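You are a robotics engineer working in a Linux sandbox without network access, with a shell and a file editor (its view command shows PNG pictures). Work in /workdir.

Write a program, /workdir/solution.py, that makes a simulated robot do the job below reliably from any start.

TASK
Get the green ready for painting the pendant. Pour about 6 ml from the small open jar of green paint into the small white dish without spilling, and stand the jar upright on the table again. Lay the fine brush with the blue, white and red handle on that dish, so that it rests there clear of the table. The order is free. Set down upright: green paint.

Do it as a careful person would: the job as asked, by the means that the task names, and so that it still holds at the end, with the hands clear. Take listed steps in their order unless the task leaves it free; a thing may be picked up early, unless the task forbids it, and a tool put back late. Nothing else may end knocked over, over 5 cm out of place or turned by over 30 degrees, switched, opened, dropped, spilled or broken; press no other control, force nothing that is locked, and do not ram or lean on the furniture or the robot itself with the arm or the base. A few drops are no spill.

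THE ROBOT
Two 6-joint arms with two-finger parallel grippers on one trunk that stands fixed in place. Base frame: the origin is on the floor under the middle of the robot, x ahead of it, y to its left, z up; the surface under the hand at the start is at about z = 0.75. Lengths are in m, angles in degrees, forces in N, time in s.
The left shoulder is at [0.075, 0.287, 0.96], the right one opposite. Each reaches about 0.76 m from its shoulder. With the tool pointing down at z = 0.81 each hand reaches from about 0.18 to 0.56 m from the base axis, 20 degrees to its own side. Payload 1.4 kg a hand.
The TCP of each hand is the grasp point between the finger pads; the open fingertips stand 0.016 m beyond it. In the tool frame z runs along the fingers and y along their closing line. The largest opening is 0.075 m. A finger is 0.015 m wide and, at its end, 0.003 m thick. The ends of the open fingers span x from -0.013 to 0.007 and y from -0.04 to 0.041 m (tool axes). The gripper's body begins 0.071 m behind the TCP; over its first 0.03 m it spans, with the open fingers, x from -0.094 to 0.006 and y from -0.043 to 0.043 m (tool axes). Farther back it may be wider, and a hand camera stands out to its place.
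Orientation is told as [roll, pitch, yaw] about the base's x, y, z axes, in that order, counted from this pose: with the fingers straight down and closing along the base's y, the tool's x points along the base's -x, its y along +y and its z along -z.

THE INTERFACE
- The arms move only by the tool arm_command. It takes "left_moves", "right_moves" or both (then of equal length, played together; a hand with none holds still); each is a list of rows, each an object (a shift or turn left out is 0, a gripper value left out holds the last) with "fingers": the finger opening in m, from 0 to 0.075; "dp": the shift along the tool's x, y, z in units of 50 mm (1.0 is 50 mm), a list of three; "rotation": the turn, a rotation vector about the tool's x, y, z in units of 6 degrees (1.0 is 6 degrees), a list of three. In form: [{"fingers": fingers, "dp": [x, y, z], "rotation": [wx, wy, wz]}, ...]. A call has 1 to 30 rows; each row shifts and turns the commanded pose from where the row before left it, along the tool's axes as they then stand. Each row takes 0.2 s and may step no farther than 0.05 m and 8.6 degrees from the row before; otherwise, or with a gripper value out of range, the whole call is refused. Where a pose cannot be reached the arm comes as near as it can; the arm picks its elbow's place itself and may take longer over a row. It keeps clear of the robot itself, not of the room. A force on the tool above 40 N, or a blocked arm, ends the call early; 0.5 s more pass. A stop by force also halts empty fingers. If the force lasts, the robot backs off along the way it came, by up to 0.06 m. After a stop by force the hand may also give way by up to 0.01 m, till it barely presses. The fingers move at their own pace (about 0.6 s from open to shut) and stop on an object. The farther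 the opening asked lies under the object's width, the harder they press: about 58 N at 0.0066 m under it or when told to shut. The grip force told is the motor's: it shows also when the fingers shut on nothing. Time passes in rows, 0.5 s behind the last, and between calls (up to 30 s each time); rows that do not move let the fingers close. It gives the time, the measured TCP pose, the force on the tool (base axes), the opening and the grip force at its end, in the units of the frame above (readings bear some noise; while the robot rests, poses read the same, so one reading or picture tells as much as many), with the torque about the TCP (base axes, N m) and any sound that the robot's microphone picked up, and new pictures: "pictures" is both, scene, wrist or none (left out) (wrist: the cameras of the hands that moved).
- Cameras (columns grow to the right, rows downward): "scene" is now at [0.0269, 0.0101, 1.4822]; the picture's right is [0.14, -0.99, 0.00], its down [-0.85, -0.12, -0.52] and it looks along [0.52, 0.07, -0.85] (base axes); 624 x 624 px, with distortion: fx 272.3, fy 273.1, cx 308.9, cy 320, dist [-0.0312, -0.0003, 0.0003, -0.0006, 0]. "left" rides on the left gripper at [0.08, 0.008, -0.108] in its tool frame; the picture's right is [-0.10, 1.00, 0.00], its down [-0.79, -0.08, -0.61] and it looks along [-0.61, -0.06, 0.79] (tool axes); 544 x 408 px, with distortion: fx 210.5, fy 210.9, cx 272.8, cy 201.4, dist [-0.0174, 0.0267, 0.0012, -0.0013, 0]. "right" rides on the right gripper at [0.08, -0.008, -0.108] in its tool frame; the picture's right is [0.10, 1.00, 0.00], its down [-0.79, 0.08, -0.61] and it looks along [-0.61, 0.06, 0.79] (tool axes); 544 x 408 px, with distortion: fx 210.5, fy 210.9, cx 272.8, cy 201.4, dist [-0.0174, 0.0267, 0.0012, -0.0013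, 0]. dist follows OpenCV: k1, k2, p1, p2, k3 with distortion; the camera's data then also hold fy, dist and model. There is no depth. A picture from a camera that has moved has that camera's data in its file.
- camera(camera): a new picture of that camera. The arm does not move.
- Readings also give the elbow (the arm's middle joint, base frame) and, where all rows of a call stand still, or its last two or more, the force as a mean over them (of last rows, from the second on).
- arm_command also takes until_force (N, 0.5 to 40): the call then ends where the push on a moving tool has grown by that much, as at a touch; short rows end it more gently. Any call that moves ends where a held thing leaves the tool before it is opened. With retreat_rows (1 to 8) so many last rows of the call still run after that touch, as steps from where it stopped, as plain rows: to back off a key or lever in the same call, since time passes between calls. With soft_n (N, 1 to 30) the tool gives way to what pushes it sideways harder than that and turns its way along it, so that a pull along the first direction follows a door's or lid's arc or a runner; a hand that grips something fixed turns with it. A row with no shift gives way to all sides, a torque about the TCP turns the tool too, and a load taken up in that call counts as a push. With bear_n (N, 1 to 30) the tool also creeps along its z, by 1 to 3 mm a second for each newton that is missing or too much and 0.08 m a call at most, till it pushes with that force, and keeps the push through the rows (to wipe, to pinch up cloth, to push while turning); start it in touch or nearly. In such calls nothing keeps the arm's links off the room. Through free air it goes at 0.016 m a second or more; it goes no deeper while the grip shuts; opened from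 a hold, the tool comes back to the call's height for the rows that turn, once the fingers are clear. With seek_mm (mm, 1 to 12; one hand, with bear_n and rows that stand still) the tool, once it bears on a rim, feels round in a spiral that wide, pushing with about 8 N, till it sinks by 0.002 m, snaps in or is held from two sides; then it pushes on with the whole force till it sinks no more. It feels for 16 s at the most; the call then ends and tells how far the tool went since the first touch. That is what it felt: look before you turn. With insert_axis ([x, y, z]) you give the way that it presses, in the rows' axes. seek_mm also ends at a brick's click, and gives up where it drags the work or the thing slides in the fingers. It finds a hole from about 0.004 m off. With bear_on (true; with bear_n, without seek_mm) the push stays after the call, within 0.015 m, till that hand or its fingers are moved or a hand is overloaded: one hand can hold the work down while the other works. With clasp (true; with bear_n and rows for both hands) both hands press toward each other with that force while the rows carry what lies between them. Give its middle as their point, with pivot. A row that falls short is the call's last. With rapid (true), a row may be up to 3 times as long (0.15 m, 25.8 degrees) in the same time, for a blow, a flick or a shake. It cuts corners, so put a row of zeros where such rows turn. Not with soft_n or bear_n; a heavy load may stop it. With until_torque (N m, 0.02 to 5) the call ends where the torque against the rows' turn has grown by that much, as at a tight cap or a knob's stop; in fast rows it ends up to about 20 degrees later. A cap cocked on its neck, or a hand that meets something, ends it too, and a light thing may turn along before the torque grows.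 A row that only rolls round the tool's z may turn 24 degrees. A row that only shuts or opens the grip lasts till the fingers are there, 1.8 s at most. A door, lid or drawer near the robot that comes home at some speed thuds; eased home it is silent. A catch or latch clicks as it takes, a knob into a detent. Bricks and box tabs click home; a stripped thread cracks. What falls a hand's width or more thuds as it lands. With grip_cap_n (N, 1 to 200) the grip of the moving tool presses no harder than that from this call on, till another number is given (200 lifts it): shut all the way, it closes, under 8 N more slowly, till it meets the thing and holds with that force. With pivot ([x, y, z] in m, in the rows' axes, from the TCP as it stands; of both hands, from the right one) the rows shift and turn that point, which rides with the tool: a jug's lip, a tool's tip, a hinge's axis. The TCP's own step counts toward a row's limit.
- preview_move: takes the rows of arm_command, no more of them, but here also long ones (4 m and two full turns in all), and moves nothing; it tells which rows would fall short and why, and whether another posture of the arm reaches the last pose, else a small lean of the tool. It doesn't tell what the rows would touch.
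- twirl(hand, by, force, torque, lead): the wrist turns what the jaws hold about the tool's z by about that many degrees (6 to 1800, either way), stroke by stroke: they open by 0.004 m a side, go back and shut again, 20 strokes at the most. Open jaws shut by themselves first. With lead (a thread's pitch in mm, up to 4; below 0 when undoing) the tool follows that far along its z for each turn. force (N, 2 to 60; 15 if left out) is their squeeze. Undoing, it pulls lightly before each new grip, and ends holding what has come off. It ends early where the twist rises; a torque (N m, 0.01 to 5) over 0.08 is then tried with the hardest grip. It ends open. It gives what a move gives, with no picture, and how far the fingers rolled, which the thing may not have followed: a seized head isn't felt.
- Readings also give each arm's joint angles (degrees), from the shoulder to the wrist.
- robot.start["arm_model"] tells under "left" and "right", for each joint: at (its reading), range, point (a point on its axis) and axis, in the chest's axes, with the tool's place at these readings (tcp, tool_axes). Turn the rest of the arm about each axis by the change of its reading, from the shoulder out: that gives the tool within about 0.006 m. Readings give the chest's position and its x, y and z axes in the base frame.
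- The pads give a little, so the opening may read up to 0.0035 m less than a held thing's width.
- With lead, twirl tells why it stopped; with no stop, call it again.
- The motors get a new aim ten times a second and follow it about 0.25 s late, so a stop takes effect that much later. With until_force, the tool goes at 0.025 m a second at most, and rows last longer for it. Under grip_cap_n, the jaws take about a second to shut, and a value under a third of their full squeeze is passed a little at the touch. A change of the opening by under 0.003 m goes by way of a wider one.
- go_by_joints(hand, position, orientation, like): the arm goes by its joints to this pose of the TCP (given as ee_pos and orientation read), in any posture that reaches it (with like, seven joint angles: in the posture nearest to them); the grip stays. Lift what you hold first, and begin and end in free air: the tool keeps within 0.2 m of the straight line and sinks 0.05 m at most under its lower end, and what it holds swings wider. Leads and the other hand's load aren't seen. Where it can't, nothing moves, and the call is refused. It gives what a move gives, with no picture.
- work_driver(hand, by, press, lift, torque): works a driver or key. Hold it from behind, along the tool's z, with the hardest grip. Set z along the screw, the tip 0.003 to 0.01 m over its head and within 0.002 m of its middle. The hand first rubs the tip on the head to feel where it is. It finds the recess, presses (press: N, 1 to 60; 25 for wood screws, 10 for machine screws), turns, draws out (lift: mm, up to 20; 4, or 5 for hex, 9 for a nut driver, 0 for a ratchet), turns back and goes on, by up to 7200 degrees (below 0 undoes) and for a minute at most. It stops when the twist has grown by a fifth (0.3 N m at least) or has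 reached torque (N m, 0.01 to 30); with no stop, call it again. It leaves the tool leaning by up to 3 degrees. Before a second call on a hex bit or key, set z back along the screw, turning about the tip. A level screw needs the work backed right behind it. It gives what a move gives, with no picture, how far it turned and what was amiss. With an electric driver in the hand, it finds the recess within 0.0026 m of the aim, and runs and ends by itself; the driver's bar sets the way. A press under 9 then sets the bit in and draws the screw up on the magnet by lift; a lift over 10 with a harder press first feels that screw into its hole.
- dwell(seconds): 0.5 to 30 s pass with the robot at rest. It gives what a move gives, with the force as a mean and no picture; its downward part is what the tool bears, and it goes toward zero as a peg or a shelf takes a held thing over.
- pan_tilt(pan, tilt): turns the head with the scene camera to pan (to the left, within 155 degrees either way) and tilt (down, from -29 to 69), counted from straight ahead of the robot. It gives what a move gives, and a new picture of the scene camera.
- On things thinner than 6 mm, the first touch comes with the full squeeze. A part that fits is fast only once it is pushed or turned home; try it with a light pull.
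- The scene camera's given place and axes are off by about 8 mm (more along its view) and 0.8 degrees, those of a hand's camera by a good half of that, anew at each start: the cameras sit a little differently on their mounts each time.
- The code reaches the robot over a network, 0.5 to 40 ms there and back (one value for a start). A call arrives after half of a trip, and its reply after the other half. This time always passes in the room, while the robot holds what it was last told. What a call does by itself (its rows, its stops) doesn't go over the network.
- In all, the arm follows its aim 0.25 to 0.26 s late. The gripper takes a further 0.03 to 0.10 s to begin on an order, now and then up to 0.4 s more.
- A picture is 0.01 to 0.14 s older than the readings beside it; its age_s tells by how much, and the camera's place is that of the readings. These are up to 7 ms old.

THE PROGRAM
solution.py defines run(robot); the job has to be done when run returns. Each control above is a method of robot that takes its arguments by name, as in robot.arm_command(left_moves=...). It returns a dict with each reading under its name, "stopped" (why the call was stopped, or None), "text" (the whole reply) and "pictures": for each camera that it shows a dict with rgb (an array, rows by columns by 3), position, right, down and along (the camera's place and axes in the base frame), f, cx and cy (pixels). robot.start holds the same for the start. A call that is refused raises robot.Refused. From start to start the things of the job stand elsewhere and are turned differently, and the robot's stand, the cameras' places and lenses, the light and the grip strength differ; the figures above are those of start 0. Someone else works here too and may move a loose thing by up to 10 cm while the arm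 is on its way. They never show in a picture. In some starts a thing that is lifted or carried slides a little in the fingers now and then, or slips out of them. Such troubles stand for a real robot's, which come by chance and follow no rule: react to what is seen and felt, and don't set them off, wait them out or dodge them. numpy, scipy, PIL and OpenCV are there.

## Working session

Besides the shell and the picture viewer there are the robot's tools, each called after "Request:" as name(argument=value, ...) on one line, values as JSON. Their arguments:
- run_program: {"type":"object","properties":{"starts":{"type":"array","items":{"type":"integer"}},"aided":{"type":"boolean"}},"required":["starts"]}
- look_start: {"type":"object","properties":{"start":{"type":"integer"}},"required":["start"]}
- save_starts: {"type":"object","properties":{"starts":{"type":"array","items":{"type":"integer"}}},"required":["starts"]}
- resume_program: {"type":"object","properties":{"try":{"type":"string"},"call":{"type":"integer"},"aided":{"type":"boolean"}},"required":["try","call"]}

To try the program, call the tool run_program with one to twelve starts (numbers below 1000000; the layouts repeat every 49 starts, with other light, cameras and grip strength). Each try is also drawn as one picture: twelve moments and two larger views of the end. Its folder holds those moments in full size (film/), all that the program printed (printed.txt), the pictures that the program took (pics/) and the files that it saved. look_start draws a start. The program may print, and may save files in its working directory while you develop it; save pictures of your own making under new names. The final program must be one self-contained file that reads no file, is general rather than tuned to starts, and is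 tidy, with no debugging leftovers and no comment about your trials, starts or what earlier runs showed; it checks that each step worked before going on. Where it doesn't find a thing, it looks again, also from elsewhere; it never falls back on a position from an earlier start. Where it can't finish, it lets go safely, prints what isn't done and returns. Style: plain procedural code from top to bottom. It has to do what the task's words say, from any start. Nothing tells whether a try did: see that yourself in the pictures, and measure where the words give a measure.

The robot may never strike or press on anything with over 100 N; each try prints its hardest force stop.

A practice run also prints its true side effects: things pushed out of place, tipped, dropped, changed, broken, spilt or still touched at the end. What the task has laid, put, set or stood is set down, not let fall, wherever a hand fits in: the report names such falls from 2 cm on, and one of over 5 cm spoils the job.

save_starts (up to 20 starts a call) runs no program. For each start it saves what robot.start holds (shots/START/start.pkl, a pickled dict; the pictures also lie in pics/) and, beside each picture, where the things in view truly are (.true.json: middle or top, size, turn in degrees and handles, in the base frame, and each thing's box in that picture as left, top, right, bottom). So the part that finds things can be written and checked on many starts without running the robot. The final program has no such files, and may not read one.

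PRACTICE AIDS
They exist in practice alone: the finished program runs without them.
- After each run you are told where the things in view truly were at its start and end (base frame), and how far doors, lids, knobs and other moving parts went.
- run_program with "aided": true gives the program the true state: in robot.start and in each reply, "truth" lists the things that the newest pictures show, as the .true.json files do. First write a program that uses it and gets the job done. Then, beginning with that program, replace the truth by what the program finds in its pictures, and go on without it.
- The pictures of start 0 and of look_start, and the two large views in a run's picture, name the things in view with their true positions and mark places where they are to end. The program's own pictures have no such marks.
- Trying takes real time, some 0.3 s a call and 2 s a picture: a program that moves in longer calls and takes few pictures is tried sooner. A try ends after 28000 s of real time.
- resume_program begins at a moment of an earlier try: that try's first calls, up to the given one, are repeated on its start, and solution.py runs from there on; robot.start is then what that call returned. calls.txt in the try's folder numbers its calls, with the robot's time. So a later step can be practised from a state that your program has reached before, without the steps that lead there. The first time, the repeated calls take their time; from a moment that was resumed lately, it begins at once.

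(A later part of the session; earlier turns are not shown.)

```bash
cd /workdir && cat src/a_head.py src/b_geom.py src/c_scene.py src/d_fit.py
```

```text
"""Pour about 6 ml of green paint into the dish, stand the jar up again, lay the fine brush on the dish.

The head camera finds the things roughly; the hands' cameras then guide every grip and release.
Lengths are in m, angles in degrees. A pose is [x, y, z, yaw, lean, roll]: the fingers lean from
straight down toward the yaw, and the roll tips them sideways.
"""
from itertools import product
from types import SimpleNamespace

import cv2
import numpy as np
from scipy import ndimage
from scipy.optimize import minimize
from scipy.spatial.transform import Rotation

UP = np.array([0.0, 0.0, 1.0])
TRIES = 7

# The things of the job.
TABLE_Z = 0.75
WORK_MIDDLE, WORK_HALF = np.array([0.47, 0.0, TABLE_Z]), (0.4, 0.5)
DISH_RADIUS = 0.0435
RIM_Z = TABLE_Z + 0.026
JAR_HEIGHT = 0.037
JAR_Z = TABLE_Z + JAR_HEIGHT / 2
JAR_LIP = np.array([0.012, 0.0, JAR_HEIGHT / 2])
JAR_PROFILE = ((0.0025, 0.0143), (0.004, 0.015), (0.0245, 0.015), (0.0275, 0.0124), (0.037, 0.0122))  # z, radius
BRUSH_RADIUS = 0.0025
BRUSH_BANDS = np.array([(-0.092, -0.040), (-0.032, 0.025), (0.034, 0.066)])  # red, white, blue; from the middle
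RESTING_GAP = 0.033  # farthest from the dish's middle that the brush's middle rests safely

# The paint is thick: how much leaves the jar depends on how far it is tilted, not on for how long.
POUR_TILTS = (111.0, 118.0)  # for 6 ml, and for topping up
PLANNED_TILT = 114.0  # that a way of pouring has to reach
POOL_AREA = 1350.0  # mm2 that 6 ml cover in the dish
WATCH_TILT = 50.0  # the camera sees the dish past the jar
BRIM_TILT = 66.0  # the paint is about to run
SLIDE_LIMIT = 0.005

# Ways of pouring, the best first: the roll of the left wrist, the tilt at which it begins to roll,
# and how far short of a distant dish the jar stays at first.
WAYS = ((-100, 0, 0), (100, 0, 0), (-110, 0, 0.025), (110, 0, 0.025), (-113, 0, 0.055), (113, 0, 0.055),
        (-85, 0, 0), (70, 35, 0), (45, 35, 0), (25, 35, 0))

# The hands; points are in tool axes.
SIDE = {"left": 1, "right": -1}
TOOL_DOWN = np.diag([-1.0, 1.0, -1.0])
FINGER_TIP = np.array([0.0, 0.0, 0.016])
FINGER_CORNER = np.array([0.0065, 0.0, 0.016])
BODY_CORNER = np.array([-0.094, 0.0, -0.071])
CAMERA = np.array([0.08, 0.0, -0.108])
CAMERA_RADIUS = 0.022
WRIST = np.array([-0.044, 0.0, -0.166])
FINGER_ROOT = ((-0.07, 0.0, -0.071), (0.0065, 0.0, -0.071), (0.0065, 0.033, -0.071))
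FINGER_OUTLINE = ((-0.032, 0.0007, -0.02), (-0.0075, 0.0007, 0.016), (0.0065, 0.0007, 0.016),
                  (0.0065, 0.0028, 0.016), (0.0065, 0.0075, -0.011), (0.0065, 0.0196, -0.04))  # y from the pad
JAR_LEANS = (35, 43, 48, 52, 55, 58, 61)
POURING_LEAN = 54  # leaning farther reaches farther, but holds the jar too high up for pouring
TRAVEL_Z = TABLE_Z + 0.11
TOUCH_STEP = 0.003

# The arms stand on a plate that overhangs the table; this is its upper front edge.
PLATE_X, PLATE_Z = 0.166, 0.852

# Grips on the brush, the best first: how far the hand leans along the brush, and how far it tips about it.
BRUSH_GRIPS = ((0, 0), (12, 0), (6, 0), (24, 0), (-12, 0), (-20, 0),
               *product((0, -12), (8, -8)), *product((0, -12, 24), (15, -15)))
BRUSH_MARGINS = (0.025, 0.012, 0.0)  # reach to spare round a place seen from the head
CLOSE_MARGINS = (0.007, 0.0)  # and round a place seen from the hand
BRUSH_OPENING = 0.022


# ---------------------------------------------------------------- geometry

def unit(vector):
    return np.asarray(vector, float) / np.linalg.norm(vector)


def heading(yaw):
    return np.array([np.cos(np.radians(yaw)), np.sin(np.radians(yaw)), 0.0])


def yaw_of(vector):
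    return float(np.degrees(np.arctan2(vector[1], vector[0])))


def wrap(angle):
    return (angle + 180.0) % 360.0 - 180.0


def gap(a, b):
    """Distance between points as seen from above."""
    return np.hypot(a[..., 0] - b[..., 0], a[..., 1] - b[..., 1])


def at_height(point, z):
    return np.array([point[0], point[1], z, *point[3:]])


def axes_of(pose):
    return Rotation.from_euler("xyz", [pose[5], -pose[4], pose[3]], degrees=True).as_matrix() @ TOOL_DOWN


def from_tool(pose, point):
    return pose[:3] + axes_of(pose) @ point


def to_tool(pose, point):
    return axes_of(pose).T @ (point - pose[:3])


def moved(pose, shift):
    return pose + np.array([*shift, 0, 0, 0])


def backed(pose, distance):
    return moved(pose, -distance * axes_of(pose)[:, 2])


def pose_with(point, place, yaw, lean=0.0, roll=0.0):
    """The pose that has a point of the tool at a place."""
    pose = np.array([*place, yaw, lean, roll])
    return moved(pose, -axes_of(pose) @ point)


def project(picture, points):
    """Pixels (column, row) of points."""
    axes = np.array([picture["right"], picture["down"], picture["along"]])
    local = (np.asarray(points, float) - picture["position"]) @ axes.T
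    depth = np.maximum(local[..., 2], 1e-3)
    x, y = np.clip(local[..., 0] / depth, -2, 2), np.clip(local[..., 1] / depth, -2, 2)
    k1, k2, p1, p2, k3 = picture.get("dist", np.zeros(5))
    r2 = x * x + y * y
    radial = 1 + r2 * (k1 + r2 * (k2 + r2 * k3))
    u = x * radial + 2 * p1 * x * y + p2 * (r2 + 2 * x * x)
    v = y * radial + 2 * p2 * x * y + p1 * (r2 + 2 * y * y)
    return np.stack([picture["f"] * u + picture["cx"], picture.get("fy", picture["f"]) * v + picture["cy"]], -1)


def seen_on(picture, point, z):
    """The point at a height that lies on the same line of sight."""
    sight = point - picture["position"]
    return point + sight * (z - point[2]) / sight[2]


def sample(image, pixels, border=cv2.BORDER_REPLICATE):
    """Image values at a two-dimensional array of pixels."""
    return cv2.remap(image, pixels.astype(np.float32), None, cv2.INTER_LINEAR, borderMode=border)


def level_grid(middle, half, cell):
    """Points of a level plane: rows run along x, columns along y."""
    x, y = np.meshgrid(np.arange(-half[0], half[0], cell), np.arange(-half[1], half[1], cell), indexing="ij")
    return np.stack([x, y, 0 * x], -1) + middle


def top_view(picture, grid, border=cv2.BORDER_REPLICATE):
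    return sample(picture["rgb"].astype(np.float32), project(picture, grid), border)


def blank(image, pixels):
    """Set the image to zero within the hull of some pixels."""
    cv2.fillConvexPoly(image, cv2.convexHull(np.int32(np.round(pixels))), 0)


def shifted(image, offset):
    """The image read at an offset of (rows, columns)."""
    matrix = np.float32([[1, 0, -offset[1]], [0, 1, -offset[0]]])
    return cv2.warpAffine(image, matrix, image.shape[1::-1], borderMode=cv2.BORDER_REPLICATE)


# ---------------------------------------------------------------- finding things

def greenness(rgb):
    rgb = rgb.astype(np.float32)
    return (rgb[..., 1] - np.maximum(rgb[..., 0], rgb[..., 2])) / (rgb[..., 1] + 20)


def search_dish(picture, middle, half, least=0.5, cell=0.002):
    """Middle of the rim of a pale disc of the dish's size, or None."""
    grid = level_grid(at_height(middle, RIM_Z), half, cell)
    pale = np.log(cv2.GaussianBlur(top_view(picture, grid).min(-1), (0, 0), 0.7) + 15)
    steps = []
    for yaw in range(0, 360, 15):
        way = heading(yaw) / cell
        steps.append(shifted(pale, way * (DISH_RADIUS - 0.004)) - shifted(pale, way * (DISH_RADIUS + 0.005)))
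    score = np.sort(np.minimum(steps, 0.8), axis=0)[3:18].mean(0)
    best = np.unravel_index(score.argmax(), score.shape)
    DEBUG["dish"] = score, grid
    LOG("search_dish", score[best], grid[best])
    return grid[best] if score[best] > least else None


def jar_likeness(picture, green, place):
    """How much the picture looks like the standing jar at a place: all green, with little green around it."""
    outline = jar_outline(picture, place, UP)
    size = np.ptp(outline, axis=0).mean()
    window = np.mgrid[-25:26, -25:26].T * size / 25 + outline.mean(0)
    inside = np.zeros(window.shape[:2], np.uint8)
    cv2.fillPoly(inside, [np.round((outline - window[0, 0]) * 25 / size).astype(np.int32)], 1)
    away = cv2.distanceTransform(1 - inside, cv2.DIST_L2, 3)
    inside, around = inside > 0, (away > 2) & (away < 11)
    green, pale = sample(green, window), sample(picture["rgb"], window).min(-1)
    whiteness = np.log((np.percentile(pale[inside], 70) + 15) / (np.median(pale[around]) + 15))
    return np.clip(green[inside] / 0.3, 0, 1).mean() - 0.8 * np.mean(green[around] > 0.15) - max(whiteness, -0.2) / 2


def search_jar(picture, middle, half, dish):
    """Middle of the standing jar, or None; paint in the dish does not count."""
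    green = greenness(picture["rgb"])
    grid = level_grid(at_height(middle, JAR_Z), half, 0.003)
    blobs = cv2.GaussianBlur(np.maximum(greenness(top_view(picture, grid)), 0), (0, 0), 3)
    peaks = (blobs > 0.1) & (blobs == ndimage.maximum_filter(blobs, 5)) & (gap(grid, dish) > DISH_RADIUS)
    places = grid[ndimage.binary_dilation(peaks, iterations=2)]
    scores = [jar_likeness(picture, green, place) for place in places]
    DEBUG["jar"] = list(zip(scores, places))
    LOG("search_jar", *max(DEBUG["jar"], key=lambda e: e[0], default=()))
    return places[np.argmax(scores)] if max(scores, default=0) > 0.6 else None


def hidden(picture, points):
    """Whether the robot's plate hides points, or in a close view its hand or the picture's edge."""
    eye = picture["position"]
    past_plate = eye[0] + (points[..., 0] - eye[0]) * (eye[2] - PLATE_Z) / (eye[2] - points[..., 2])
    clear = sample(picture["clear"], project(picture, points)) if "clear" in picture else 1
    return (past_plate < PLATE_X + 0.008) | (clear == 0)


def band_mean(image, band, cell):
    """At each pixel, the mean over a stretch of its row."""
    mean = cv2.blur(image, (round(abs(band[1] - band[0]) / cell) | 1, 1))
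    return np.roll(mean, -round(np.mean(band) / cell), 1)


def search_brush(picture, middle, half, dish, cell=0.002, yaws=range(0, 180, 3)):
    """(middle, yaw) of a thin line that is red, then white, then blue; or None.

    Hidden stretches count half, and so does the white band where it lies over the white dish.
    """
    grid = level_grid(middle, half, cell)
    r, g, b = view = np.moveaxis(np.log(top_view(picture, grid, cv2.BORDER_CONSTANT) + 20), -1, 0)
    layers = [(r - g) / 0.35, (2 * view.min(0) - view.max(0)) / 0.3, (b - r) / 0.35, hidden(picture, grid),
              gap(grid, seen_on(picture, dish, middle[2])) < DISH_RADIUS + 0.005]
    best = (0.0, None, None)
    size, aside = int(np.hypot(*grid.shape[:2])), round(0.008 / cell)
    for yaw in yaws:
        cos, sin = heading(yaw)[:2]
        matrix = np.array([[sin, cos, 0], [cos, -sin, 0]])
        matrix[:, 2] = np.array(half[::-1]) / cell - matrix[:, :2].sum(1) * size / 2
        *colours, unseen, on_dish = [cv2.warpAffine(np.float32(layer), matrix, (size, size),
                                                    flags=cv2.INTER_LINEAR | cv2.WARP_INVERSE_MAP) for layer in layers]
        ridges = [colour - np.maximum(np.roll(colour, aside, 0), np.roll(colour, -aside, 0)) for colour in colours]
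        ridges[1] += 0.5 * on_dish
        ridges = [np.where(unseen > 0.5, 0.5, np.clip(ridge, -0.3, 1)) for ridge in ridges]
        for bands in (BRUSH_BANDS, -BRUSH_BANDS):
            score = np.clip(3 - 5 * band_mean(unseen, (bands[0, 0], bands[2, 1]), cell), 0, 1)
            for ridge, band in zip(ridges, bands):
                score *= np.maximum(band_mean(ridge, band, cell), 0.03)
            DEBUG["f"](score, yaw, size, cell, middle) if "f" in DEBUG and callable(DEBUG["f"]) else None
            row, column = np.unravel_index(score.argmax(), score.shape)
            if score[row, column] > best[0]:
                offset = (column - size / 2) * heading(yaw) + (row - size / 2) * heading(yaw + 90)
                best = (score[row, column], middle + offset * cell, yaw)
    DEBUG["brush"] = best
    LOG("search_brush", *best)
    return best[1:] if best[0] > 0.1 else None


def free_room(picture, grid, jar):
    """For each point of the table, the distance to the nearest thing other than the jar."""
    cell = gap(grid[0, 0], grid[0, 1])
    view = top_view(picture, grid).astype(np.uint8)
    bare = cv2.medianBlur(view, round(0.16 / cell) | 1)
    free = np.abs(np.log((view + 20.0) / (bare + 20.0))).max(-1) < 0.35
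    free |= gap(grid, seen_on(picture, jar, TABLE_Z)) < 0.04
    return ndimage.distance_transform_edt(free) * cell


# ---------------------------------------------------------------- measuring with a hand's camera

def along_outline(corners, count):
    """Evenly spaced pixels on a polyline, and the normals on its left."""
    sides = np.diff(corners, axis=0)
    lengths = np.maximum(np.linalg.norm(sides, axis=1), 1e-9)
    ends = np.cumsum(lengths)
    at = (np.arange(count) + 0.5) / count * ends[-1]
    side = np.searchsorted(ends, at)
    way = sides[side] / lengths[side, None]
    return corners[side + 1] - way * (ends[side] - at)[:, None], way[:, ::-1] * [1, -1]


def edge_steps(image, pixels, normals, reach):
    """How much higher the image is just inside an outline than just outside it."""
    inside, outside = sample(image, np.array([pixels - reach * normals, pixels + reach * normals]))
    return inside - outside


def fit(score, guess, spread, reaches):
    """The parameters near a guess that make score(parameters, reach) greatest, from coarse to fine."""
    for reach in reaches:
        simplex = guess + np.vstack([np.zeros(len(guess)), np.diag(spread) * reach])
        result = minimize(lambda values: -score(values, reach), guess, method="Nelder-Mead",
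                          options={"initial_simplex": simplex, "xatol": 5e-5, "fatol": 1e-3})
        guess = result.x
    return guess, -result.fun


def across_view(picture, half, step):
    """Shifts on a grid at right angles to the camera's view."""
    steps = np.arange(-half, half + step / 2, step)
    return [a * picture["right"] + b * picture["down"] for a in steps for b in steps]


def fit_fingers(picture, opening):
    """How far the camera sits from its told place, from the fingers' outline; all in tool axes."""
    dark = -np.log(cv2.GaussianBlur(picture["rgb"].astype(np.float32).mean(-1), (0, 0), 0.7) + 15)

    def score(shift, reach):
        steps = []
        for side in (1, -1):
            corners = (np.array(FINGER_OUTLINE) + [0, opening / 2, 0]) * [1, side, 1]
            pixels, normals = along_outline(project(picture, corners - shift), 90)
            steps.append(edge_steps(dark, pixels, side * normals, reach))
        return np.tanh(np.array(steps) / 0.8).mean()

    guess = max(across_view(picture, 0.012, 0.002), key=lambda shift: score(shift, 3))
    return fit(score, guess, np.full(3, 0.001), (3, 1.5, 0.8))


def jar_outline(picture, middle, axis):
    """The outline of the jar's green: up one side, over the mouth, down the other side and round the foot."""
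    foot = middle - axis * JAR_HEIGHT / 2
    side = unit(np.cross(foot - picture["position"], axis))
    camera_height = (picture["position"] - foot) @ axis
    points = []
    for sense in (1, -1):
        points += [(-sense * radius, 0, z) for z, radius in JAR_PROFILE[::sense]]
        z, radius = JAR_PROFILE[::sense][-1]
        angles = 180 - np.arange(15, 181, 15) * np.sign(camera_height - z)
        points += [sense * radius * heading(angle) + z * UP for angle in angles]
    return project(picture, foot + np.array(points) @ [side, np.cross(axis, side), axis])


def jar_colour(picture, distance):
    """How green each pixel is; the orange stripe on the jar's label counts as the green above and below it."""
    red, green, blue = np.moveaxis(cv2.GaussianBlur(picture["rgb"].astype(np.float32), (0, 0), 0.6), -1, 0)
    colour = np.maximum(green - np.maximum(red, blue), 0)
    stripe = np.ones((round(0.008 * picture["f"] / distance) | 1, 1))
    return np.where(blue < 0.7 * red, cv2.morphologyEx(colour, cv2.MORPH_CLOSE, stripe), colour)


def fit_jar(picture, guess, axis, search):
    """Middle of the jar from its outline, and how well that fits (0 to 1)."""
    sight = guess - picture["position"]
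    frame = np.array([picture["right"], np.cross(unit(sight), picture["right"]), unit(sight)])
    shifts = np.array(across_view(picture, search, 0.003))
    green = jar_colour(picture, np.linalg.norm(sight))
    green /= max(np.percentile(sample(green, project(picture, [guess + shifts])), 97), 20)

    def score(values, reach):
        outline = jar_outline(picture, guess + values[:3] @ frame, unit(axis + values[3] * frame[0]))
        pixels, normals = along_outline(outline, 120)
        edge = np.tanh(2 * edge_steps(green, pixels, normals, reach)).mean()
        outside = sample(green, np.array([pixels + (reach + extra) * normals for extra in (2, 4)]))
        return edge - np.clip(2 * outside.min(0) - 0.2, 0, 1).mean() - 5 * values[3] ** 2

    fits = []
    for depth in (-0.16, 0, 0.16):
        starts = [np.array([*frame @ (shift + depth * sight), 0]) for shift in shifts]
        start = max(starts, key=lambda values: score(values, 4))
        fits.append(fit(score, start, np.array([0.0007, 0.0007, 0.003, 0.01]), (4, 2, 1)))
    fits = [(values, quality) for values, quality in fits if abs(values[2]) < 0.25 * np.linalg.norm(sight)]
    values = max(fits, key=lambda entry: entry[1], default=(np.zeros(4), 0))[0]
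    DEBUG["axis"] = unit(axis + values[3] * frame[0])
    return guess + values[:3] @ frame, score(values, 2.5)


def rim_outline(picture, middle, slope):
    angles = np.linspace(0, -2 * np.pi, 73)
    ring = np.stack([np.cos(angles), np.sin(angles)], -1) * DISH_RADIUS
    return project(picture, middle + np.column_stack([ring, ring @ slope]))


def fit_dish(picture, guess):
    """Middle of the dish's rim from its outline, and how well that fits (0 to 1)."""
    pale = np.log(cv2.GaussianBlur(picture["rgb"].astype(np.float32).min(-1), (0, 0), 0.7) + 60)

    def score(values, reach):
        outline = rim_outline(picture, guess + values[:3], values[3:])
        return np.tanh(edge_steps(pale, *along_outline(outline, 144), reach) / 0.5).mean() - values[3:] @ values[3:]

    values, quality = fit(score, np.zeros(5), np.array([0.001, 0.001, 0.002, 0.01, 0.01]), (5, 2.5, 1, 1))
    DEBUG["slope"] = values[3:]
    return guess + values[:3], score(values, 2.5)


def paint_area(picture, dish):
    """Area (mm2) of the green pool in the dish."""
    floor = dish - UP * (RIM_Z - TABLE_Z - 0.006)
    grid = level_grid(floor, (DISH_RADIUS, DISH_RADIUS), 0.0005)
    green = (greenness(top_view(picture, grid)) > 0.25) & (gap(grid, floor) < DISH_RADIUS - 0.003)
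    return ndimage.binary_opening(green & ~hidden(picture, grid), iterations=3).sum() * 0.25
```

```bash
cd /workdir && cat src/e_move.py
```

```text
# ---------------------------------------------------------------- moving

class Setback(Exception):
    """A step did not work; the scene has to be looked at afresh."""


def measured(job, hand):
    roll, pitch, yaw = job.reading[hand + "_orientation"]
    return np.array([*job.reading[hand + "_ee_pos"], yaw, -pitch, roll])


def shoulder(job, hand):
    return np.array(job.robot.start["arm_model"][hand]["point"][0]) + job.robot.start["chest position"]


def outward(job, hand, point):
    """Yaw from a shoulder toward a point."""
    return yaw_of(point[:3] - shoulder(job, hand))


def swing(job, hand, start, goal, spacing=0.15):
    """Poses that lead on from a start to a goal round the shoulder, so that they stay within reach."""
    centre = shoulder(job, hand)
    ends = []
    for pose in (start, goal):
        out = outward(job, hand, pose)
        ends.append([out, gap(pose, centre), pose[2], wrap(pose[3] - out), pose[4], pose[5]])
    count = int(np.max(np.abs(np.subtract(*ends)) / [100, 1, 1, 200, 200, 200]) / spacing) + 1
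    return [np.array([*at_height(centre + heading(out) * radius, z), out + twist, lean, roll])
            for out, radius, z, twist, lean, roll in np.linspace(*ends, count + 1)[1:]]


def rows_through(job, hand, poses, stride, turn):
    """Rows that lead the commanded pose through poses, by at most a stride and a turn each."""
    rows = []
    for pose, goal in zip([job.command[hand], *poses], poses):
        shift = to_tool(pose, goal[:3])
        rotation = Rotation.from_matrix(axes_of(pose).T @ axes_of(goal)).as_rotvec()
        count = int(max(np.linalg.norm(shift) / stride, np.degrees(np.linalg.norm(rotation)) / turn)) + 1
        for index in range(count):
            step = Rotation.from_rotvec(-rotation * index / count).apply(shift) / count
            rows.append({"dp": (step / 0.05).tolist(), "rotation": (np.degrees(rotation) / count / 6).tolist()})
    return rows


def in_reach(job, hand, poses, spare=0.01):
    """Whether an arm can go through poses, with some length to spare."""
    poses = [moved(pose, spare * heading(outward(job, hand, pose))) for pose in poses]
    rows = rows_through(job, hand, swing(job, hand, job.command[hand], poses[0]) + poses[1:], 1.0, 180)
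    return "every row is in reach" in job.robot.preview_move(**{hand + "_moves": rows})["text"]


def has_leeway(job, hand, poses, margin):
    """Whether poses stay in reach if they turn out farther, nearer, or closer to the trunk by a margin."""
    toward_trunk = [moved(pose, -margin * heading(0)) for pose in poses]
    return (in_reach(job, hand, poses, margin) and in_reach(job, hand, poses, -margin)
            and in_reach(job, hand, toward_trunk, 0))


def send_rows(job, hand, rows, **options):
    """Play rows, and check that the hand still has what it held."""
    job.reading = job.robot.arm_command(**{hand + "_moves": rows}, **options)
    if job.held and job.held.hand == hand and job.reading[hand + "_width"] < 0.5 * job.held.width:
        name, job.held = job.held.name, None
        job.command[hand] = measured(job, hand)
        raise Setback(f"the {name} has left the fingers")


def move(job, hand, poses, stride=0.01, turn=5.0):
    """Lead a tool through poses; tell whether it got there."""
    rows = rows_through(job, hand, poses, stride, turn)
    for first in range(0, len(rows), 30):
        send_rows(job, hand, rows[first:first + 30])
        if job.reading["stopped"] or "out of reach" in job.reading["text"]:
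            job.command[hand] = measured(job, hand)
            return False
    job.command[hand] = poses[-1]
    return True


def swing_to(job, hand, pose, stride=0.03):
    for _ in range(2):
        if move(job, hand, swing(job, hand, job.command[hand], pose), stride, 7):
            return
    raise Setback(f"the {hand} arm did not get where it was sent")


def nudge(job, hand, shift):
    return move(job, hand, [moved(job.command[hand], shift)])


def reach_for(job, hand, pose):
    """Move slowly to a pose, or as near to it as leaves the elbow a little bent."""
    for short in np.arange(0, 0.03, 0.002):
        goal = moved(pose, -short * heading(outward(job, hand, pose)))
        if in_reach(job, hand, [goal], 0.004):
            move(job, hand, [goal], 0.004)
            return
    raise Setback(f"the {hand} arm does not reach so far")


def set_fingers(job, hand, opening):
    send_rows(job, hand, [{"fingers": opening}] * 3)
    return job.reading[hand + "_width"]


def lower_to_touch(job, hand):
    """Lower a tool in small steps till it stops following, and ease off a step."""
    heights = [measured(job, hand)[2]]
    for _ in range(22):
        if not nudge(job, hand, -TOUCH_STEP * UP) and job.reading["stopped"]:
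            return
        heights.append(measured(job, hand)[2])
        push = job.reading[hand + "_ft_force"][2]
        steps = 2 if push > 5 else 3 if push > 2.5 else 5
        if len(heights) > steps and heights[-1 - steps] - heights[-1] < 0.6 * TOUCH_STEP:
            nudge(job, hand, TOUCH_STEP * UP)
            return
    raise Setback(f"the {hand} hand met nothing on its way down")


def clear_of_hand(picture, pose, opening):
    """The inner pixels of a hand's picture that its fingers and body leave free."""
    clear = np.pad(np.ones(picture["rgb"][1:-1, 1:-1].shape[:2], np.uint8), 1)
    finger = np.array(FINGER_OUTLINE + FINGER_ROOT) + [0, opening / 2, 0]
    body = np.array([[x, y, z] for x in (BODY_CORNER[0], FINGER_CORNER[0]) for y in (-0.06, 0.06)
                     for z in (BODY_CORNER[2], CAMERA[2] - 0.02)])
    for part in (finger, finger * [1, -1, 1], body):
        blank(clear, project(picture, pose[:3] + part @ axes_of(pose).T))
    return clear


def hand_picture(job, hand):
    send_rows(job, hand, [{"dp": [0, 0, 0]}], pictures="wrist")
    picture, pose = dict(job.reading["pictures"][hand]), measured(job, hand)
    picture["position"] = picture["position"] + axes_of(pose) @ job.camera_shift[hand]
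    picture["clear"] = clear_of_hand(picture, pose, job.reading[hand + "_width"])
    return picture


def rise(job, hand):
    """Lift a hand out from among the things on the table, a little toward where the arm has most room."""
    for _ in range(3):
        pose = job.command[hand]
        if pose[2] > TRAVEL_Z - 0.03:
            return
        outward_by = np.interp(gap(pose, shoulder(job, hand)), [0.4, 0.7], [0.01, -0.03])
        move(job, hand, [at_height(moved(pose, outward_by * heading(outward(job, hand, pose))), TRAVEL_Z - 0.02)])
    raise Setback(f"the {hand} hand cannot be lifted")


def park(job, hand):
    """Raise a hand and swing it aside, out of the head camera's view of the work."""
    rest = np.array([0.34, 0.44 * SIDE[hand], TABLE_Z + 0.27, 0, 50, 0])
    if np.linalg.norm(job.command[hand][:3] - rest[:3]) > 0.02:
        rise(job, hand)
        swing_to(job, hand, rest, 0.04)
        job.command[hand] = measured(job, hand)


def calibrate_camera(job, hand):
    """Find where a hand's camera sits on its mount, from the open fingers in its picture."""
    pose = measured(job, hand)
    picture = hand_picture(job, hand)
    picture["position"] = to_tool(pose, picture["position"])
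    for key in ("right", "down", "along"):
        picture[key] = axes_of(pose).T @ picture[key]
    shift, quality = fit_fingers(picture, job.reading[hand + "_width"])
    LOG("camera", hand, shift, quality)
    if quality > 0.3 and np.linalg.norm(shift) < 0.02:
        job.camera_shift[hand] = shift


# ---------------------------------------------------------------- looking over the table

def views(job):
    """Pictures of the table, first from the head and then from the hands."""
    for pan, tilt in ((0, 60), (20, 50), (-20, 69)):
        job.reading = job.robot.pan_tilt(pan=pan, tilt=tilt)
        yield job.reading["pictures"]["scene"]
    for (x, y, height, lean), hand in product(((0.32, 0.14, 0.2, -15), (0.42, 0.08, 0.25, 20)), reversed(SIDE)):
        set_fingers(job, hand, 0.075)
        swing_to(job, hand, np.array([x, y * SIDE[hand], TABLE_Z + height, 0, lean, 0]))
        picture = hand_picture(job, hand)
        del picture["clear"]  # in so wide a search, nothing behind the hand counts as possibly there
        park(job, hand)
        yield picture


def survey(job, needed):
    """Clear the view and find the dish, and with it the brush, or the jar and the free parts of the table."""
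    for hand in SIDE:
        park(job, hand)
    seen = job.seen = dict.fromkeys(("dish", "jar", "brush"))
    for picture in views(job):
        if seen["dish"] is None:
            seen["dish"] = search_dish(picture, WORK_MIDDLE, WORK_HALF)
        if seen["dish"] is None:
            continue
        if needed == "brush":
            seen["brush"] = search_brush(picture, WORK_MIDDLE, WORK_HALF, seen["dish"])
        else:
            seen["jar"] = search_jar(picture, WORK_MIDDLE, WORK_HALF, seen["dish"])
        if seen["jar"] is not None:
            job.room = free_room(picture, job.grid, seen["jar"])
        if seen[needed] is not None:
            return picture
    raise Setback("cannot find the " + ("dish" if seen["dish"] is None else needed))


def room_at(job, point):
    return job.room.flat[gap(job.grid, point).argmin()]
```

```bash
cd /workdir && cat src/f_jar.py
```

```text
# ---------------------------------------------------------------- taking the jar and standing it up

def jar_grip(jar, yaw, lean):
    """The pose that holds the jar as low down as the camera under the hand allows."""
    foot = jar - UP * JAR_HEIGHT / 2
    depth = np.interp(lean, [52, 58], [0.006, 0.002])
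    pose = pose_with(FINGER_CORNER, foot + 0.005 * UP + depth * heading(yaw), yaw, lean)
    clearance = CAMERA_RADIUS + np.interp(lean, [55, 62], [0.005, 0])
    return moved(pose, UP * max(0, foot[2] + clearance - from_tool(pose, CAMERA)[2]))


def facing_pose(jar, yaw, lean):
    return at_height(backed(jar_grip(jar, yaw, lean), 0.1), TRAVEL_Z - 0.01)


def crowding(job, pose):
    """How badly the fingers and the camera crowd other things at a pose near the table."""
    tips = [from_tool(pose, FINGER_TIP + [0, side * 0.033, 0]) for side in (1, -1)]
    cost = sum(max(0, 0.02 - room_at(job, tip)) for tip in tips) * 60
    for distance in (0, 0.03):
        camera = from_tool(backed(pose, distance), CAMERA)
        if camera[2] - CAMERA_RADIUS < RIM_Z + 0.012:
            cost += max(0, 0.03 - room_at(job, camera)) * 10
            cost += max(0, DISH_RADIUS + 0.055 - gap(camera, job.seen["dish"])) * 300
    return cost


def choose_grip(job, hand, jar):
    """(yaw, lean) of the least crowded grip on the jar that is in reach, or None."""
    out = outward(job, hand, jar)
    grips = []
    for lean in JAR_LEANS:
        spare = np.interp(lean, [48, 58, 61], [0.015, 0.01, -0.02])
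        if in_reach(job, hand, [jar_grip(jar, out, lean)], spare):
            for twist in range(-45, 46, 15):
                cost = abs(twist) / 100 + abs(lean - 43) / 30 + 2 * (lean > POURING_LEAN)
                grips.append((cost + crowding(job, jar_grip(jar, out + twist, lean)), out + twist, lean, spare))
    for cost, yaw, lean, spare in sorted(grips):
        path = [facing_pose(jar, yaw, lean), backed(jar_grip(jar, yaw, lean), 0.06), jar_grip(jar, yaw, lean)]
        if cost < 6 and in_reach(job, hand, path, spare if yaw == out else 0.015):
            LOG("grip", hand, yaw - out, lean, cost)
            return yaw, lean
    return None


def look_at_jar(job, hand, guess, search, least=0.35):
    jar, quality = fit_jar(hand_picture(job, hand), guess, UP, search)
    LOG("fit_jar", jar, quality, "truth", TRUTH("green paint jar"))
    if quality < least or abs(jar[2] - JAR_Z) > 0.03:
        raise Setback("the jar is not standing where it was expected")
    return jar


def look_at_held_jar(job):
    """Measure where the jar sits in the fingers, and how far it has slid."""
    held = job.held
    picture = hand_picture(job, held.hand)
    pose = measured(job, held.hand)
    jar, quality = fit_jar(picture, from_tool(pose, held.middle), axes_of(pose) @ held.axis, 0.018)
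    if quality > 0.45:
        shift, sight = to_tool(pose, jar) - held.middle, unit(held.middle - CAMERA)
        held.slid += shift - sight * (shift @ sight)
        held.middle += shift
    LOG("held jar", to_tool(pose, jar), quality, np.linalg.norm(held.slid), "truth", TRUTH("green paint jar"))
    blank(picture["clear"], jar_outline(picture, from_tool(pose, held.middle), axes_of(pose) @ held.axis))
    return picture


def has_slid(job):
    return np.linalg.norm(job.held.slid) > SLIDE_LIMIT


def carrying_pose(job, pose):
    """The pose at the least height at which the held jar and the camera pass over what lies there."""
    jar, camera = from_tool(pose, job.held.middle), from_tool(pose, CAMERA)
    near_dish = (DISH_RADIUS + 0.06, DISH_RADIUS + 0.11)
    jar_z = JAR_Z + max(np.interp(room_at(job, jar), [0.025, 0.045], [0.028, 0.018]),
                        np.interp(gap(jar, job.seen["dish"]), near_dish, [0.044, 0]))
    camera_z = TABLE_Z + CAMERA_RADIUS + np.interp(gap(camera, job.seen["dish"]), near_dish, [0.044, 0.025])
    return moved(pose, UP * max(jar_z - jar[2], camera_z - camera[2]))


def carry_jar(job, goal, to_pour=False):
    """Carry the upright jar low, so that a slip does little harm, and look at it after each short leg."""
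    hand = job.held.hand
    path = [job.command[hand], *swing(job, hand, job.command[hand], goal, 0.02)]
    for first in range(0, len(path) - 1, 3):
        sag = np.clip(job.command[hand][2] - measured(job, hand)[2], 0, 0.02)
        stride = np.interp(gap(path[first], shoulder(job, hand)), [0.62, 0.7], [0.015, 0.005])
        move(job, hand, [moved(carrying_pose(job, pose), sag * UP) for pose in path[first:first + 4]], stride)
        look_at_held_jar(job)
        if to_pour and has_slid(job):
            raise Setback("the jar has slid in the fingers")


def face_jar(job, hand, grip):
    """Bring an open hand before the jar and find the jar with its camera."""
    set_fingers(job, hand, 0.065)
    swing_to(job, hand, facing_pose(job.seen["jar"], *grip))
    return look_at_jar(job, hand, job.seen["jar"], 0.036, 0.45)


def close_in(job, hand, jar, yaw, lean):
    """Bring the open fingers round the jar, looking at it after each move; tell where it is."""
    move(job, hand, [facing_pose(jar, yaw, lean), backed(jar_grip(jar, yaw, lean), 0.04)])
    jar = look_at_jar(job, hand, jar, 0.015)
    for attempt in range(6):
        while lean < JAR_LEANS[-1] and not in_reach(job, hand, [jar_grip(jar, yaw, lean)]):
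            lean += 1
        goal = jar_grip(jar, yaw, lean)
        miss = (goal - measured(job, hand))[:3]
        # Drawing back makes the soft arm sink, so a grip that is a little deep is left so.
        miss -= np.clip(miss @ heading(yaw), -0.004, 0) * heading(yaw)
        LOG("miss", miss, lean)
        if np.linalg.norm(miss) < 0.002 + 0.001 * attempt:
            return jar
        reach_for(job, hand, np.array([*job.command[hand][:3] + miss, *goal[3:]]))
        jar = look_at_jar(job, hand, jar, 0.012)
    raise Setback("the fingers did not get round the jar")


def take_jar(job, hand, grip):
    """Grip the jar and lift it a little."""
    jar = face_jar(job, hand, grip)
    jar = close_in(job, hand, jar, *(choose_grip(job, hand, jar) or grip))
    width = set_fingers(job, hand, 0.0)
    if not 0.018 < width < 0.034:
        raise Setback("the fingers did not close on the jar")
    pose = measured(job, hand)
    job.held = SimpleNamespace(name="jar", hand=hand, width=width, lean=pose[4], axis=axes_of(pose).T @ UP,
                               middle=to_tool(pose, jar) * [1, 0, 1], slid=np.zeros(3))
    LOG("GRIP", width, job.reading[hand + "_grasp_force"], job.held.middle, pose[4])
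    reach_for(job, hand, moved(pose, 0.03 * UP - 0.008 * heading(pose[3])))
    look_at_held_jar(job)
    job.held.slid = np.zeros(3)


def standing_pose(job, hands):
    """The pose that stands the held jar on the nearest free spot in easy reach of some hands."""
    held, grid, seen = job.held, job.grid, job.seen
    cost = gap(grid, job.command[held.hand]) + 0.3 * gap(grid, seen["jar"]) + 10 * np.maximum(0, 0.05 - job.room)
    cost += 5 * np.maximum(0, 0.14 - gap(grid, seen["dish"]))
    cost += 10 * np.maximum(0, min(seen["jar"][0], seen["dish"][0]) - grid[..., 0])
    for hand in hands:
        cost += 5 * np.maximum(0, np.abs(gap(grid, shoulder(job, hand)) - 0.48) - 0.13)
    for _ in range(40):
        spot = at_height(grid.reshape(-1, 3)[cost.argmin()], JAR_Z)
        for twist in (0, 20, -20, 40, -40):
            pose = pose_with(held.middle, spot, outward(job, held.hand, spot) + twist, held.lean)
            if crowding(job, pose) < 1 and in_reach(job, held.hand, [backed(pose, 0.06), pose]):
                LOG("stand at", spot, twist, cost.min(), room_at(job, spot))
                return pose
        cost[gap(grid, spot) < 0.025] = np.inf
    return pose_with(held.middle, seen["jar"], outward(job, held.hand, seen["jar"]), held.lean)


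def stand_jar(job, hands):
    """Set the held jar down, let go, draw back and see that it stands."""
    held, hand = job.held, job.held.hand
    pose = standing_pose(job, hands)
    carry_jar(job, pose)
    move(job, hand, [pose_with(held.middle, at_height(from_tool(pose, held.middle), JAR_Z + 0.012), *pose[3:])])
    lower_to_touch(job, hand)
    jar = from_tool(measured(job, hand), held.middle)
    LOG("STAND", jar)
    set_fingers(job, hand, 0.06)
    job.held = None
    rise(job, hand)
    look_at_jar(job, hand, jar, 0.015)


# ---------------------------------------------------------------- pouring

def pouring_pose(job, held, dish, way, tilt):
    """The pose that holds the jar tilted forward, its lip over the dish once paint can run.

    The jar tips across the arm's plane, where the wrist has the range for it.
    """
    roll, roll_from, short = way
    centre, out, lean = shoulder(job, held.hand), outward(job, held.hand, dish), held.lean - tilt
    radius = max(gap(dish, centre) - np.interp(tilt, [50, 72], [short, 0]), np.interp(tilt, [20, 60], [0.39, 0.2]))
    place = at_height(centre + radius * heading(out), dish[2] + np.interp(tilt, [0, 45, 70], [0.065, 0.06, 0.035]))
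    lip = held.middle + axes_of([0, 0, 0, 0, held.lean, 0]).T @ JAR_LIP
    wrist_ahead = from_tool(pose_with(lip, np.zeros(3), 0, lean), WRIST)[0]
    roll = np.interp(tilt, [roll_from, 45 + roll_from / 2], [0, SIDE[held.hand] * roll])
    twist = yaw_of(heading(roll) * [np.cos(np.radians(lean)), 1, 0])
    twist += np.degrees(np.arcsin(np.clip(wrist_ahead * heading(twist)[1] / radius, -1, 1)))
    pose = pose_with(lip, place, out + twist, lean)
    return moved(pose, UP * max(0, dish[2] + 0.005 - from_tool(pose, BODY_CORNER)[2]))


def tilting_path(job, held, dish, way, first, last):
    tilts = np.linspace(first, last, int(abs(last - first) / 10) + 2)
    return [pouring_pose(job, held, dish, way, tilt) for tilt in tilts]


def watching_pose(job, held, dish, way):
    """A pose from which the hand's camera sees the dish past the jar."""
    pose = pouring_pose(job, held, dish, way, WATCH_TILT)
    return moved(pose, 0.02 * UP + 0.05 * heading(pose[3]))


def choose_way(job, held, dish):
    """The best way of pouring that is in reach, with a margin if it can be; or None."""
    for margins in ((0.01, -0.015), (0,)):
        for way in WAYS:
            path = tilting_path(job, held, dish, way, 0, WATCH_TILT) + [watching_pose(job, held, dish, way)]
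            path += tilting_path(job, held, dish, way, WATCH_TILT, PLANNED_TILT)
            if all(in_reach(job, held.hand, path, margin) for margin in margins):
                LOG("way", held.hand, way, margins)
                return way
    return None


def look_at_dish(job, picture):
    """Note where the dish is in a hand's picture, and tell how far that is from where it was last seen."""
    expected = job.seen["dish"]
    rough = search_dish(picture, expected, (0.14, 0.14), 0.15)
    dish, quality = fit_dish(picture, expected if rough is None else rough)
    LOG("fit_dish", dish, quality, np.degrees(DEBUG["slope"]), "truth", TRUTH("mixing dish"))
    if quality < 0.5 or abs(dish[2] - RIM_Z) > 0.03:
        raise Setback("the dish is not where it was expected")
    job.seen["dish"] = dish
    return gap(dish, expected)


def tilt_jar(job, dish, way, goal, turn=5.5):
    held = job.held
    for _ in range(2):
        path = tilting_path(job, held, dish, way, held.lean - job.command[held.hand][4], goal)
        if move(job, held.hand, path, 0.012, turn):
            return


def watch_dish(job, way):
    """Look at the dish past the half-tilted jar, note where it is, and tell the area of the paint in it."""
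    move(job, job.held.hand, [watching_pose(job, job.held, job.seen["dish"], way)])
    picture = look_at_held_jar(job)
    look_at_dish(job, picture)
    LOG("AREA", paint_area(picture, job.seen["dish"]))
    return paint_area(picture, job.seen["dish"])


def bring_over_dish(job):
    """Bring the jar, half tilted, over the dish; tell the way to pour and the area of the paint there."""
    held = job.held
    for _ in range(3):
        expected = job.seen["dish"]
        carry_jar(job, pouring_pose(job, held, expected, WAYS[0], 0), to_pour=True)
        way = choose_way(job, held, expected)
        if way is None:
            break
        tilt_jar(job, expected, way, WATCH_TILT)
        pool = watch_dish(job, way)
        path = tilting_path(job, held, job.seen["dish"], way, WATCH_TILT, PLANNED_TILT)
        if gap(job.seen["dish"], expected) < 0.04 and in_reach(job, held.hand, path, 0):
            return way, pool
        tilt_jar(job, expected, way, 0)
    raise Setback(f"the {held.hand} arm cannot pour where the dish stands")


def ready_to_pour(job):
    """Whether, at a last look, the dish is still under the jar and the jar has kept its place in the fingers."""
    dish, quality = fit_dish(look_at_held_jar(job), job.seen["dish"])
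    LOG("BRIM", dish - job.seen["dish"], quality)
    return quality > 0.3 and gap(dish, job.seen["dish"]) < 0.015 and not has_slid(job)


def pour(job):
    """Pour from the held jar till the pool in the dish is as large as it should be."""
    way, pool = bring_over_dish(job)
    for tilt in POUR_TILTS:
        if pool > 0.8 * POOL_AREA or has_slid(job):
            break
        tilt_jar(job, job.seen["dish"], way, BRIM_TILT)
        if not ready_to_pour(job):
            break
        tilt_jar(job, job.seen["dish"], way, tilt, 2.2)
        job.reading = job.robot.dwell(seconds=5)
        LOG("POUR", job.held.lean, job.held.lean - measured(job, job.held.hand)[4], hand_picture(job, job.held.hand) and TRUTH("green paint jar"), TRUTH("mixing dish"))
        tilt_jar(job, job.seen["dish"], way, WATCH_TILT)
        job.reading = job.robot.dwell(seconds=3)
        pool = watch_dish(job, way)
    tilt_jar(job, job.seen["dish"], way, 0)
    if pool < 0.6 * POOL_AREA:
        raise Setback("too little paint is in the dish")


def pouring_hands(job):
    """The hands that can pour where the dish stands, the nearer one first."""
    jar, dish = job.seen["jar"], job.seen["dish"]
    middle = to_tool(jar_grip(jar, 0, 45), jar)
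    hands = sorted(SIDE, key=lambda hand: gap(dish, shoulder(job, hand)))
    return [hand for hand in hands if choose_way(job, SimpleNamespace(hand=hand, lean=45, middle=middle), dish)]


def choose_hand(job, pourers):
    """A hand and its grip on the jar: one that can go on to pour, else the one that reaches the jar best."""
    grips = {}
    for hand in dict.fromkeys([*pourers, *SIDE]):
        grip = choose_grip(job, hand, job.seen["jar"])
        if grip and hand in pourers and grip[1] < POURING_LEAN:
            return hand, grip
        if grip:
            grips[hand] = grip
    if not grips:
        raise Setback("no arm reaches the jar")
    return min(grips.items(), key=lambda entry: gap(job.seen["jar"], shoulder(job, entry[0])))


def do_pouring(job):
    """Take the jar and pour; a jar that is too far off for that is first stood nearer."""
    for _ in range(3):
        survey(job, "jar")
        pourers = pouring_hands(job)
        if not pourers:
            raise Setback("no arm can pour where the dish stands")
        hand, grip = choose_hand(job, pourers)
        take_jar(job, hand, grip)
        if hand in pourers and job.held.lean < POURING_LEAN + 1 and job.held.width > 0.025:
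            pour(job)
            return
        stand_jar(job, [hand] if hand in pourers else [hand, pourers[0]])
    raise Setback("no hand got a hold on the jar that is fit for pouring")


def do_standing(job):
    """Stand the jar up; if it is out of the hand already, see that it stands."""
    if job.held:
        stand_jar(job, [job.held.hand])
    else:
        survey(job, "jar")
        face_jar(job, *choose_hand(job, []))
```

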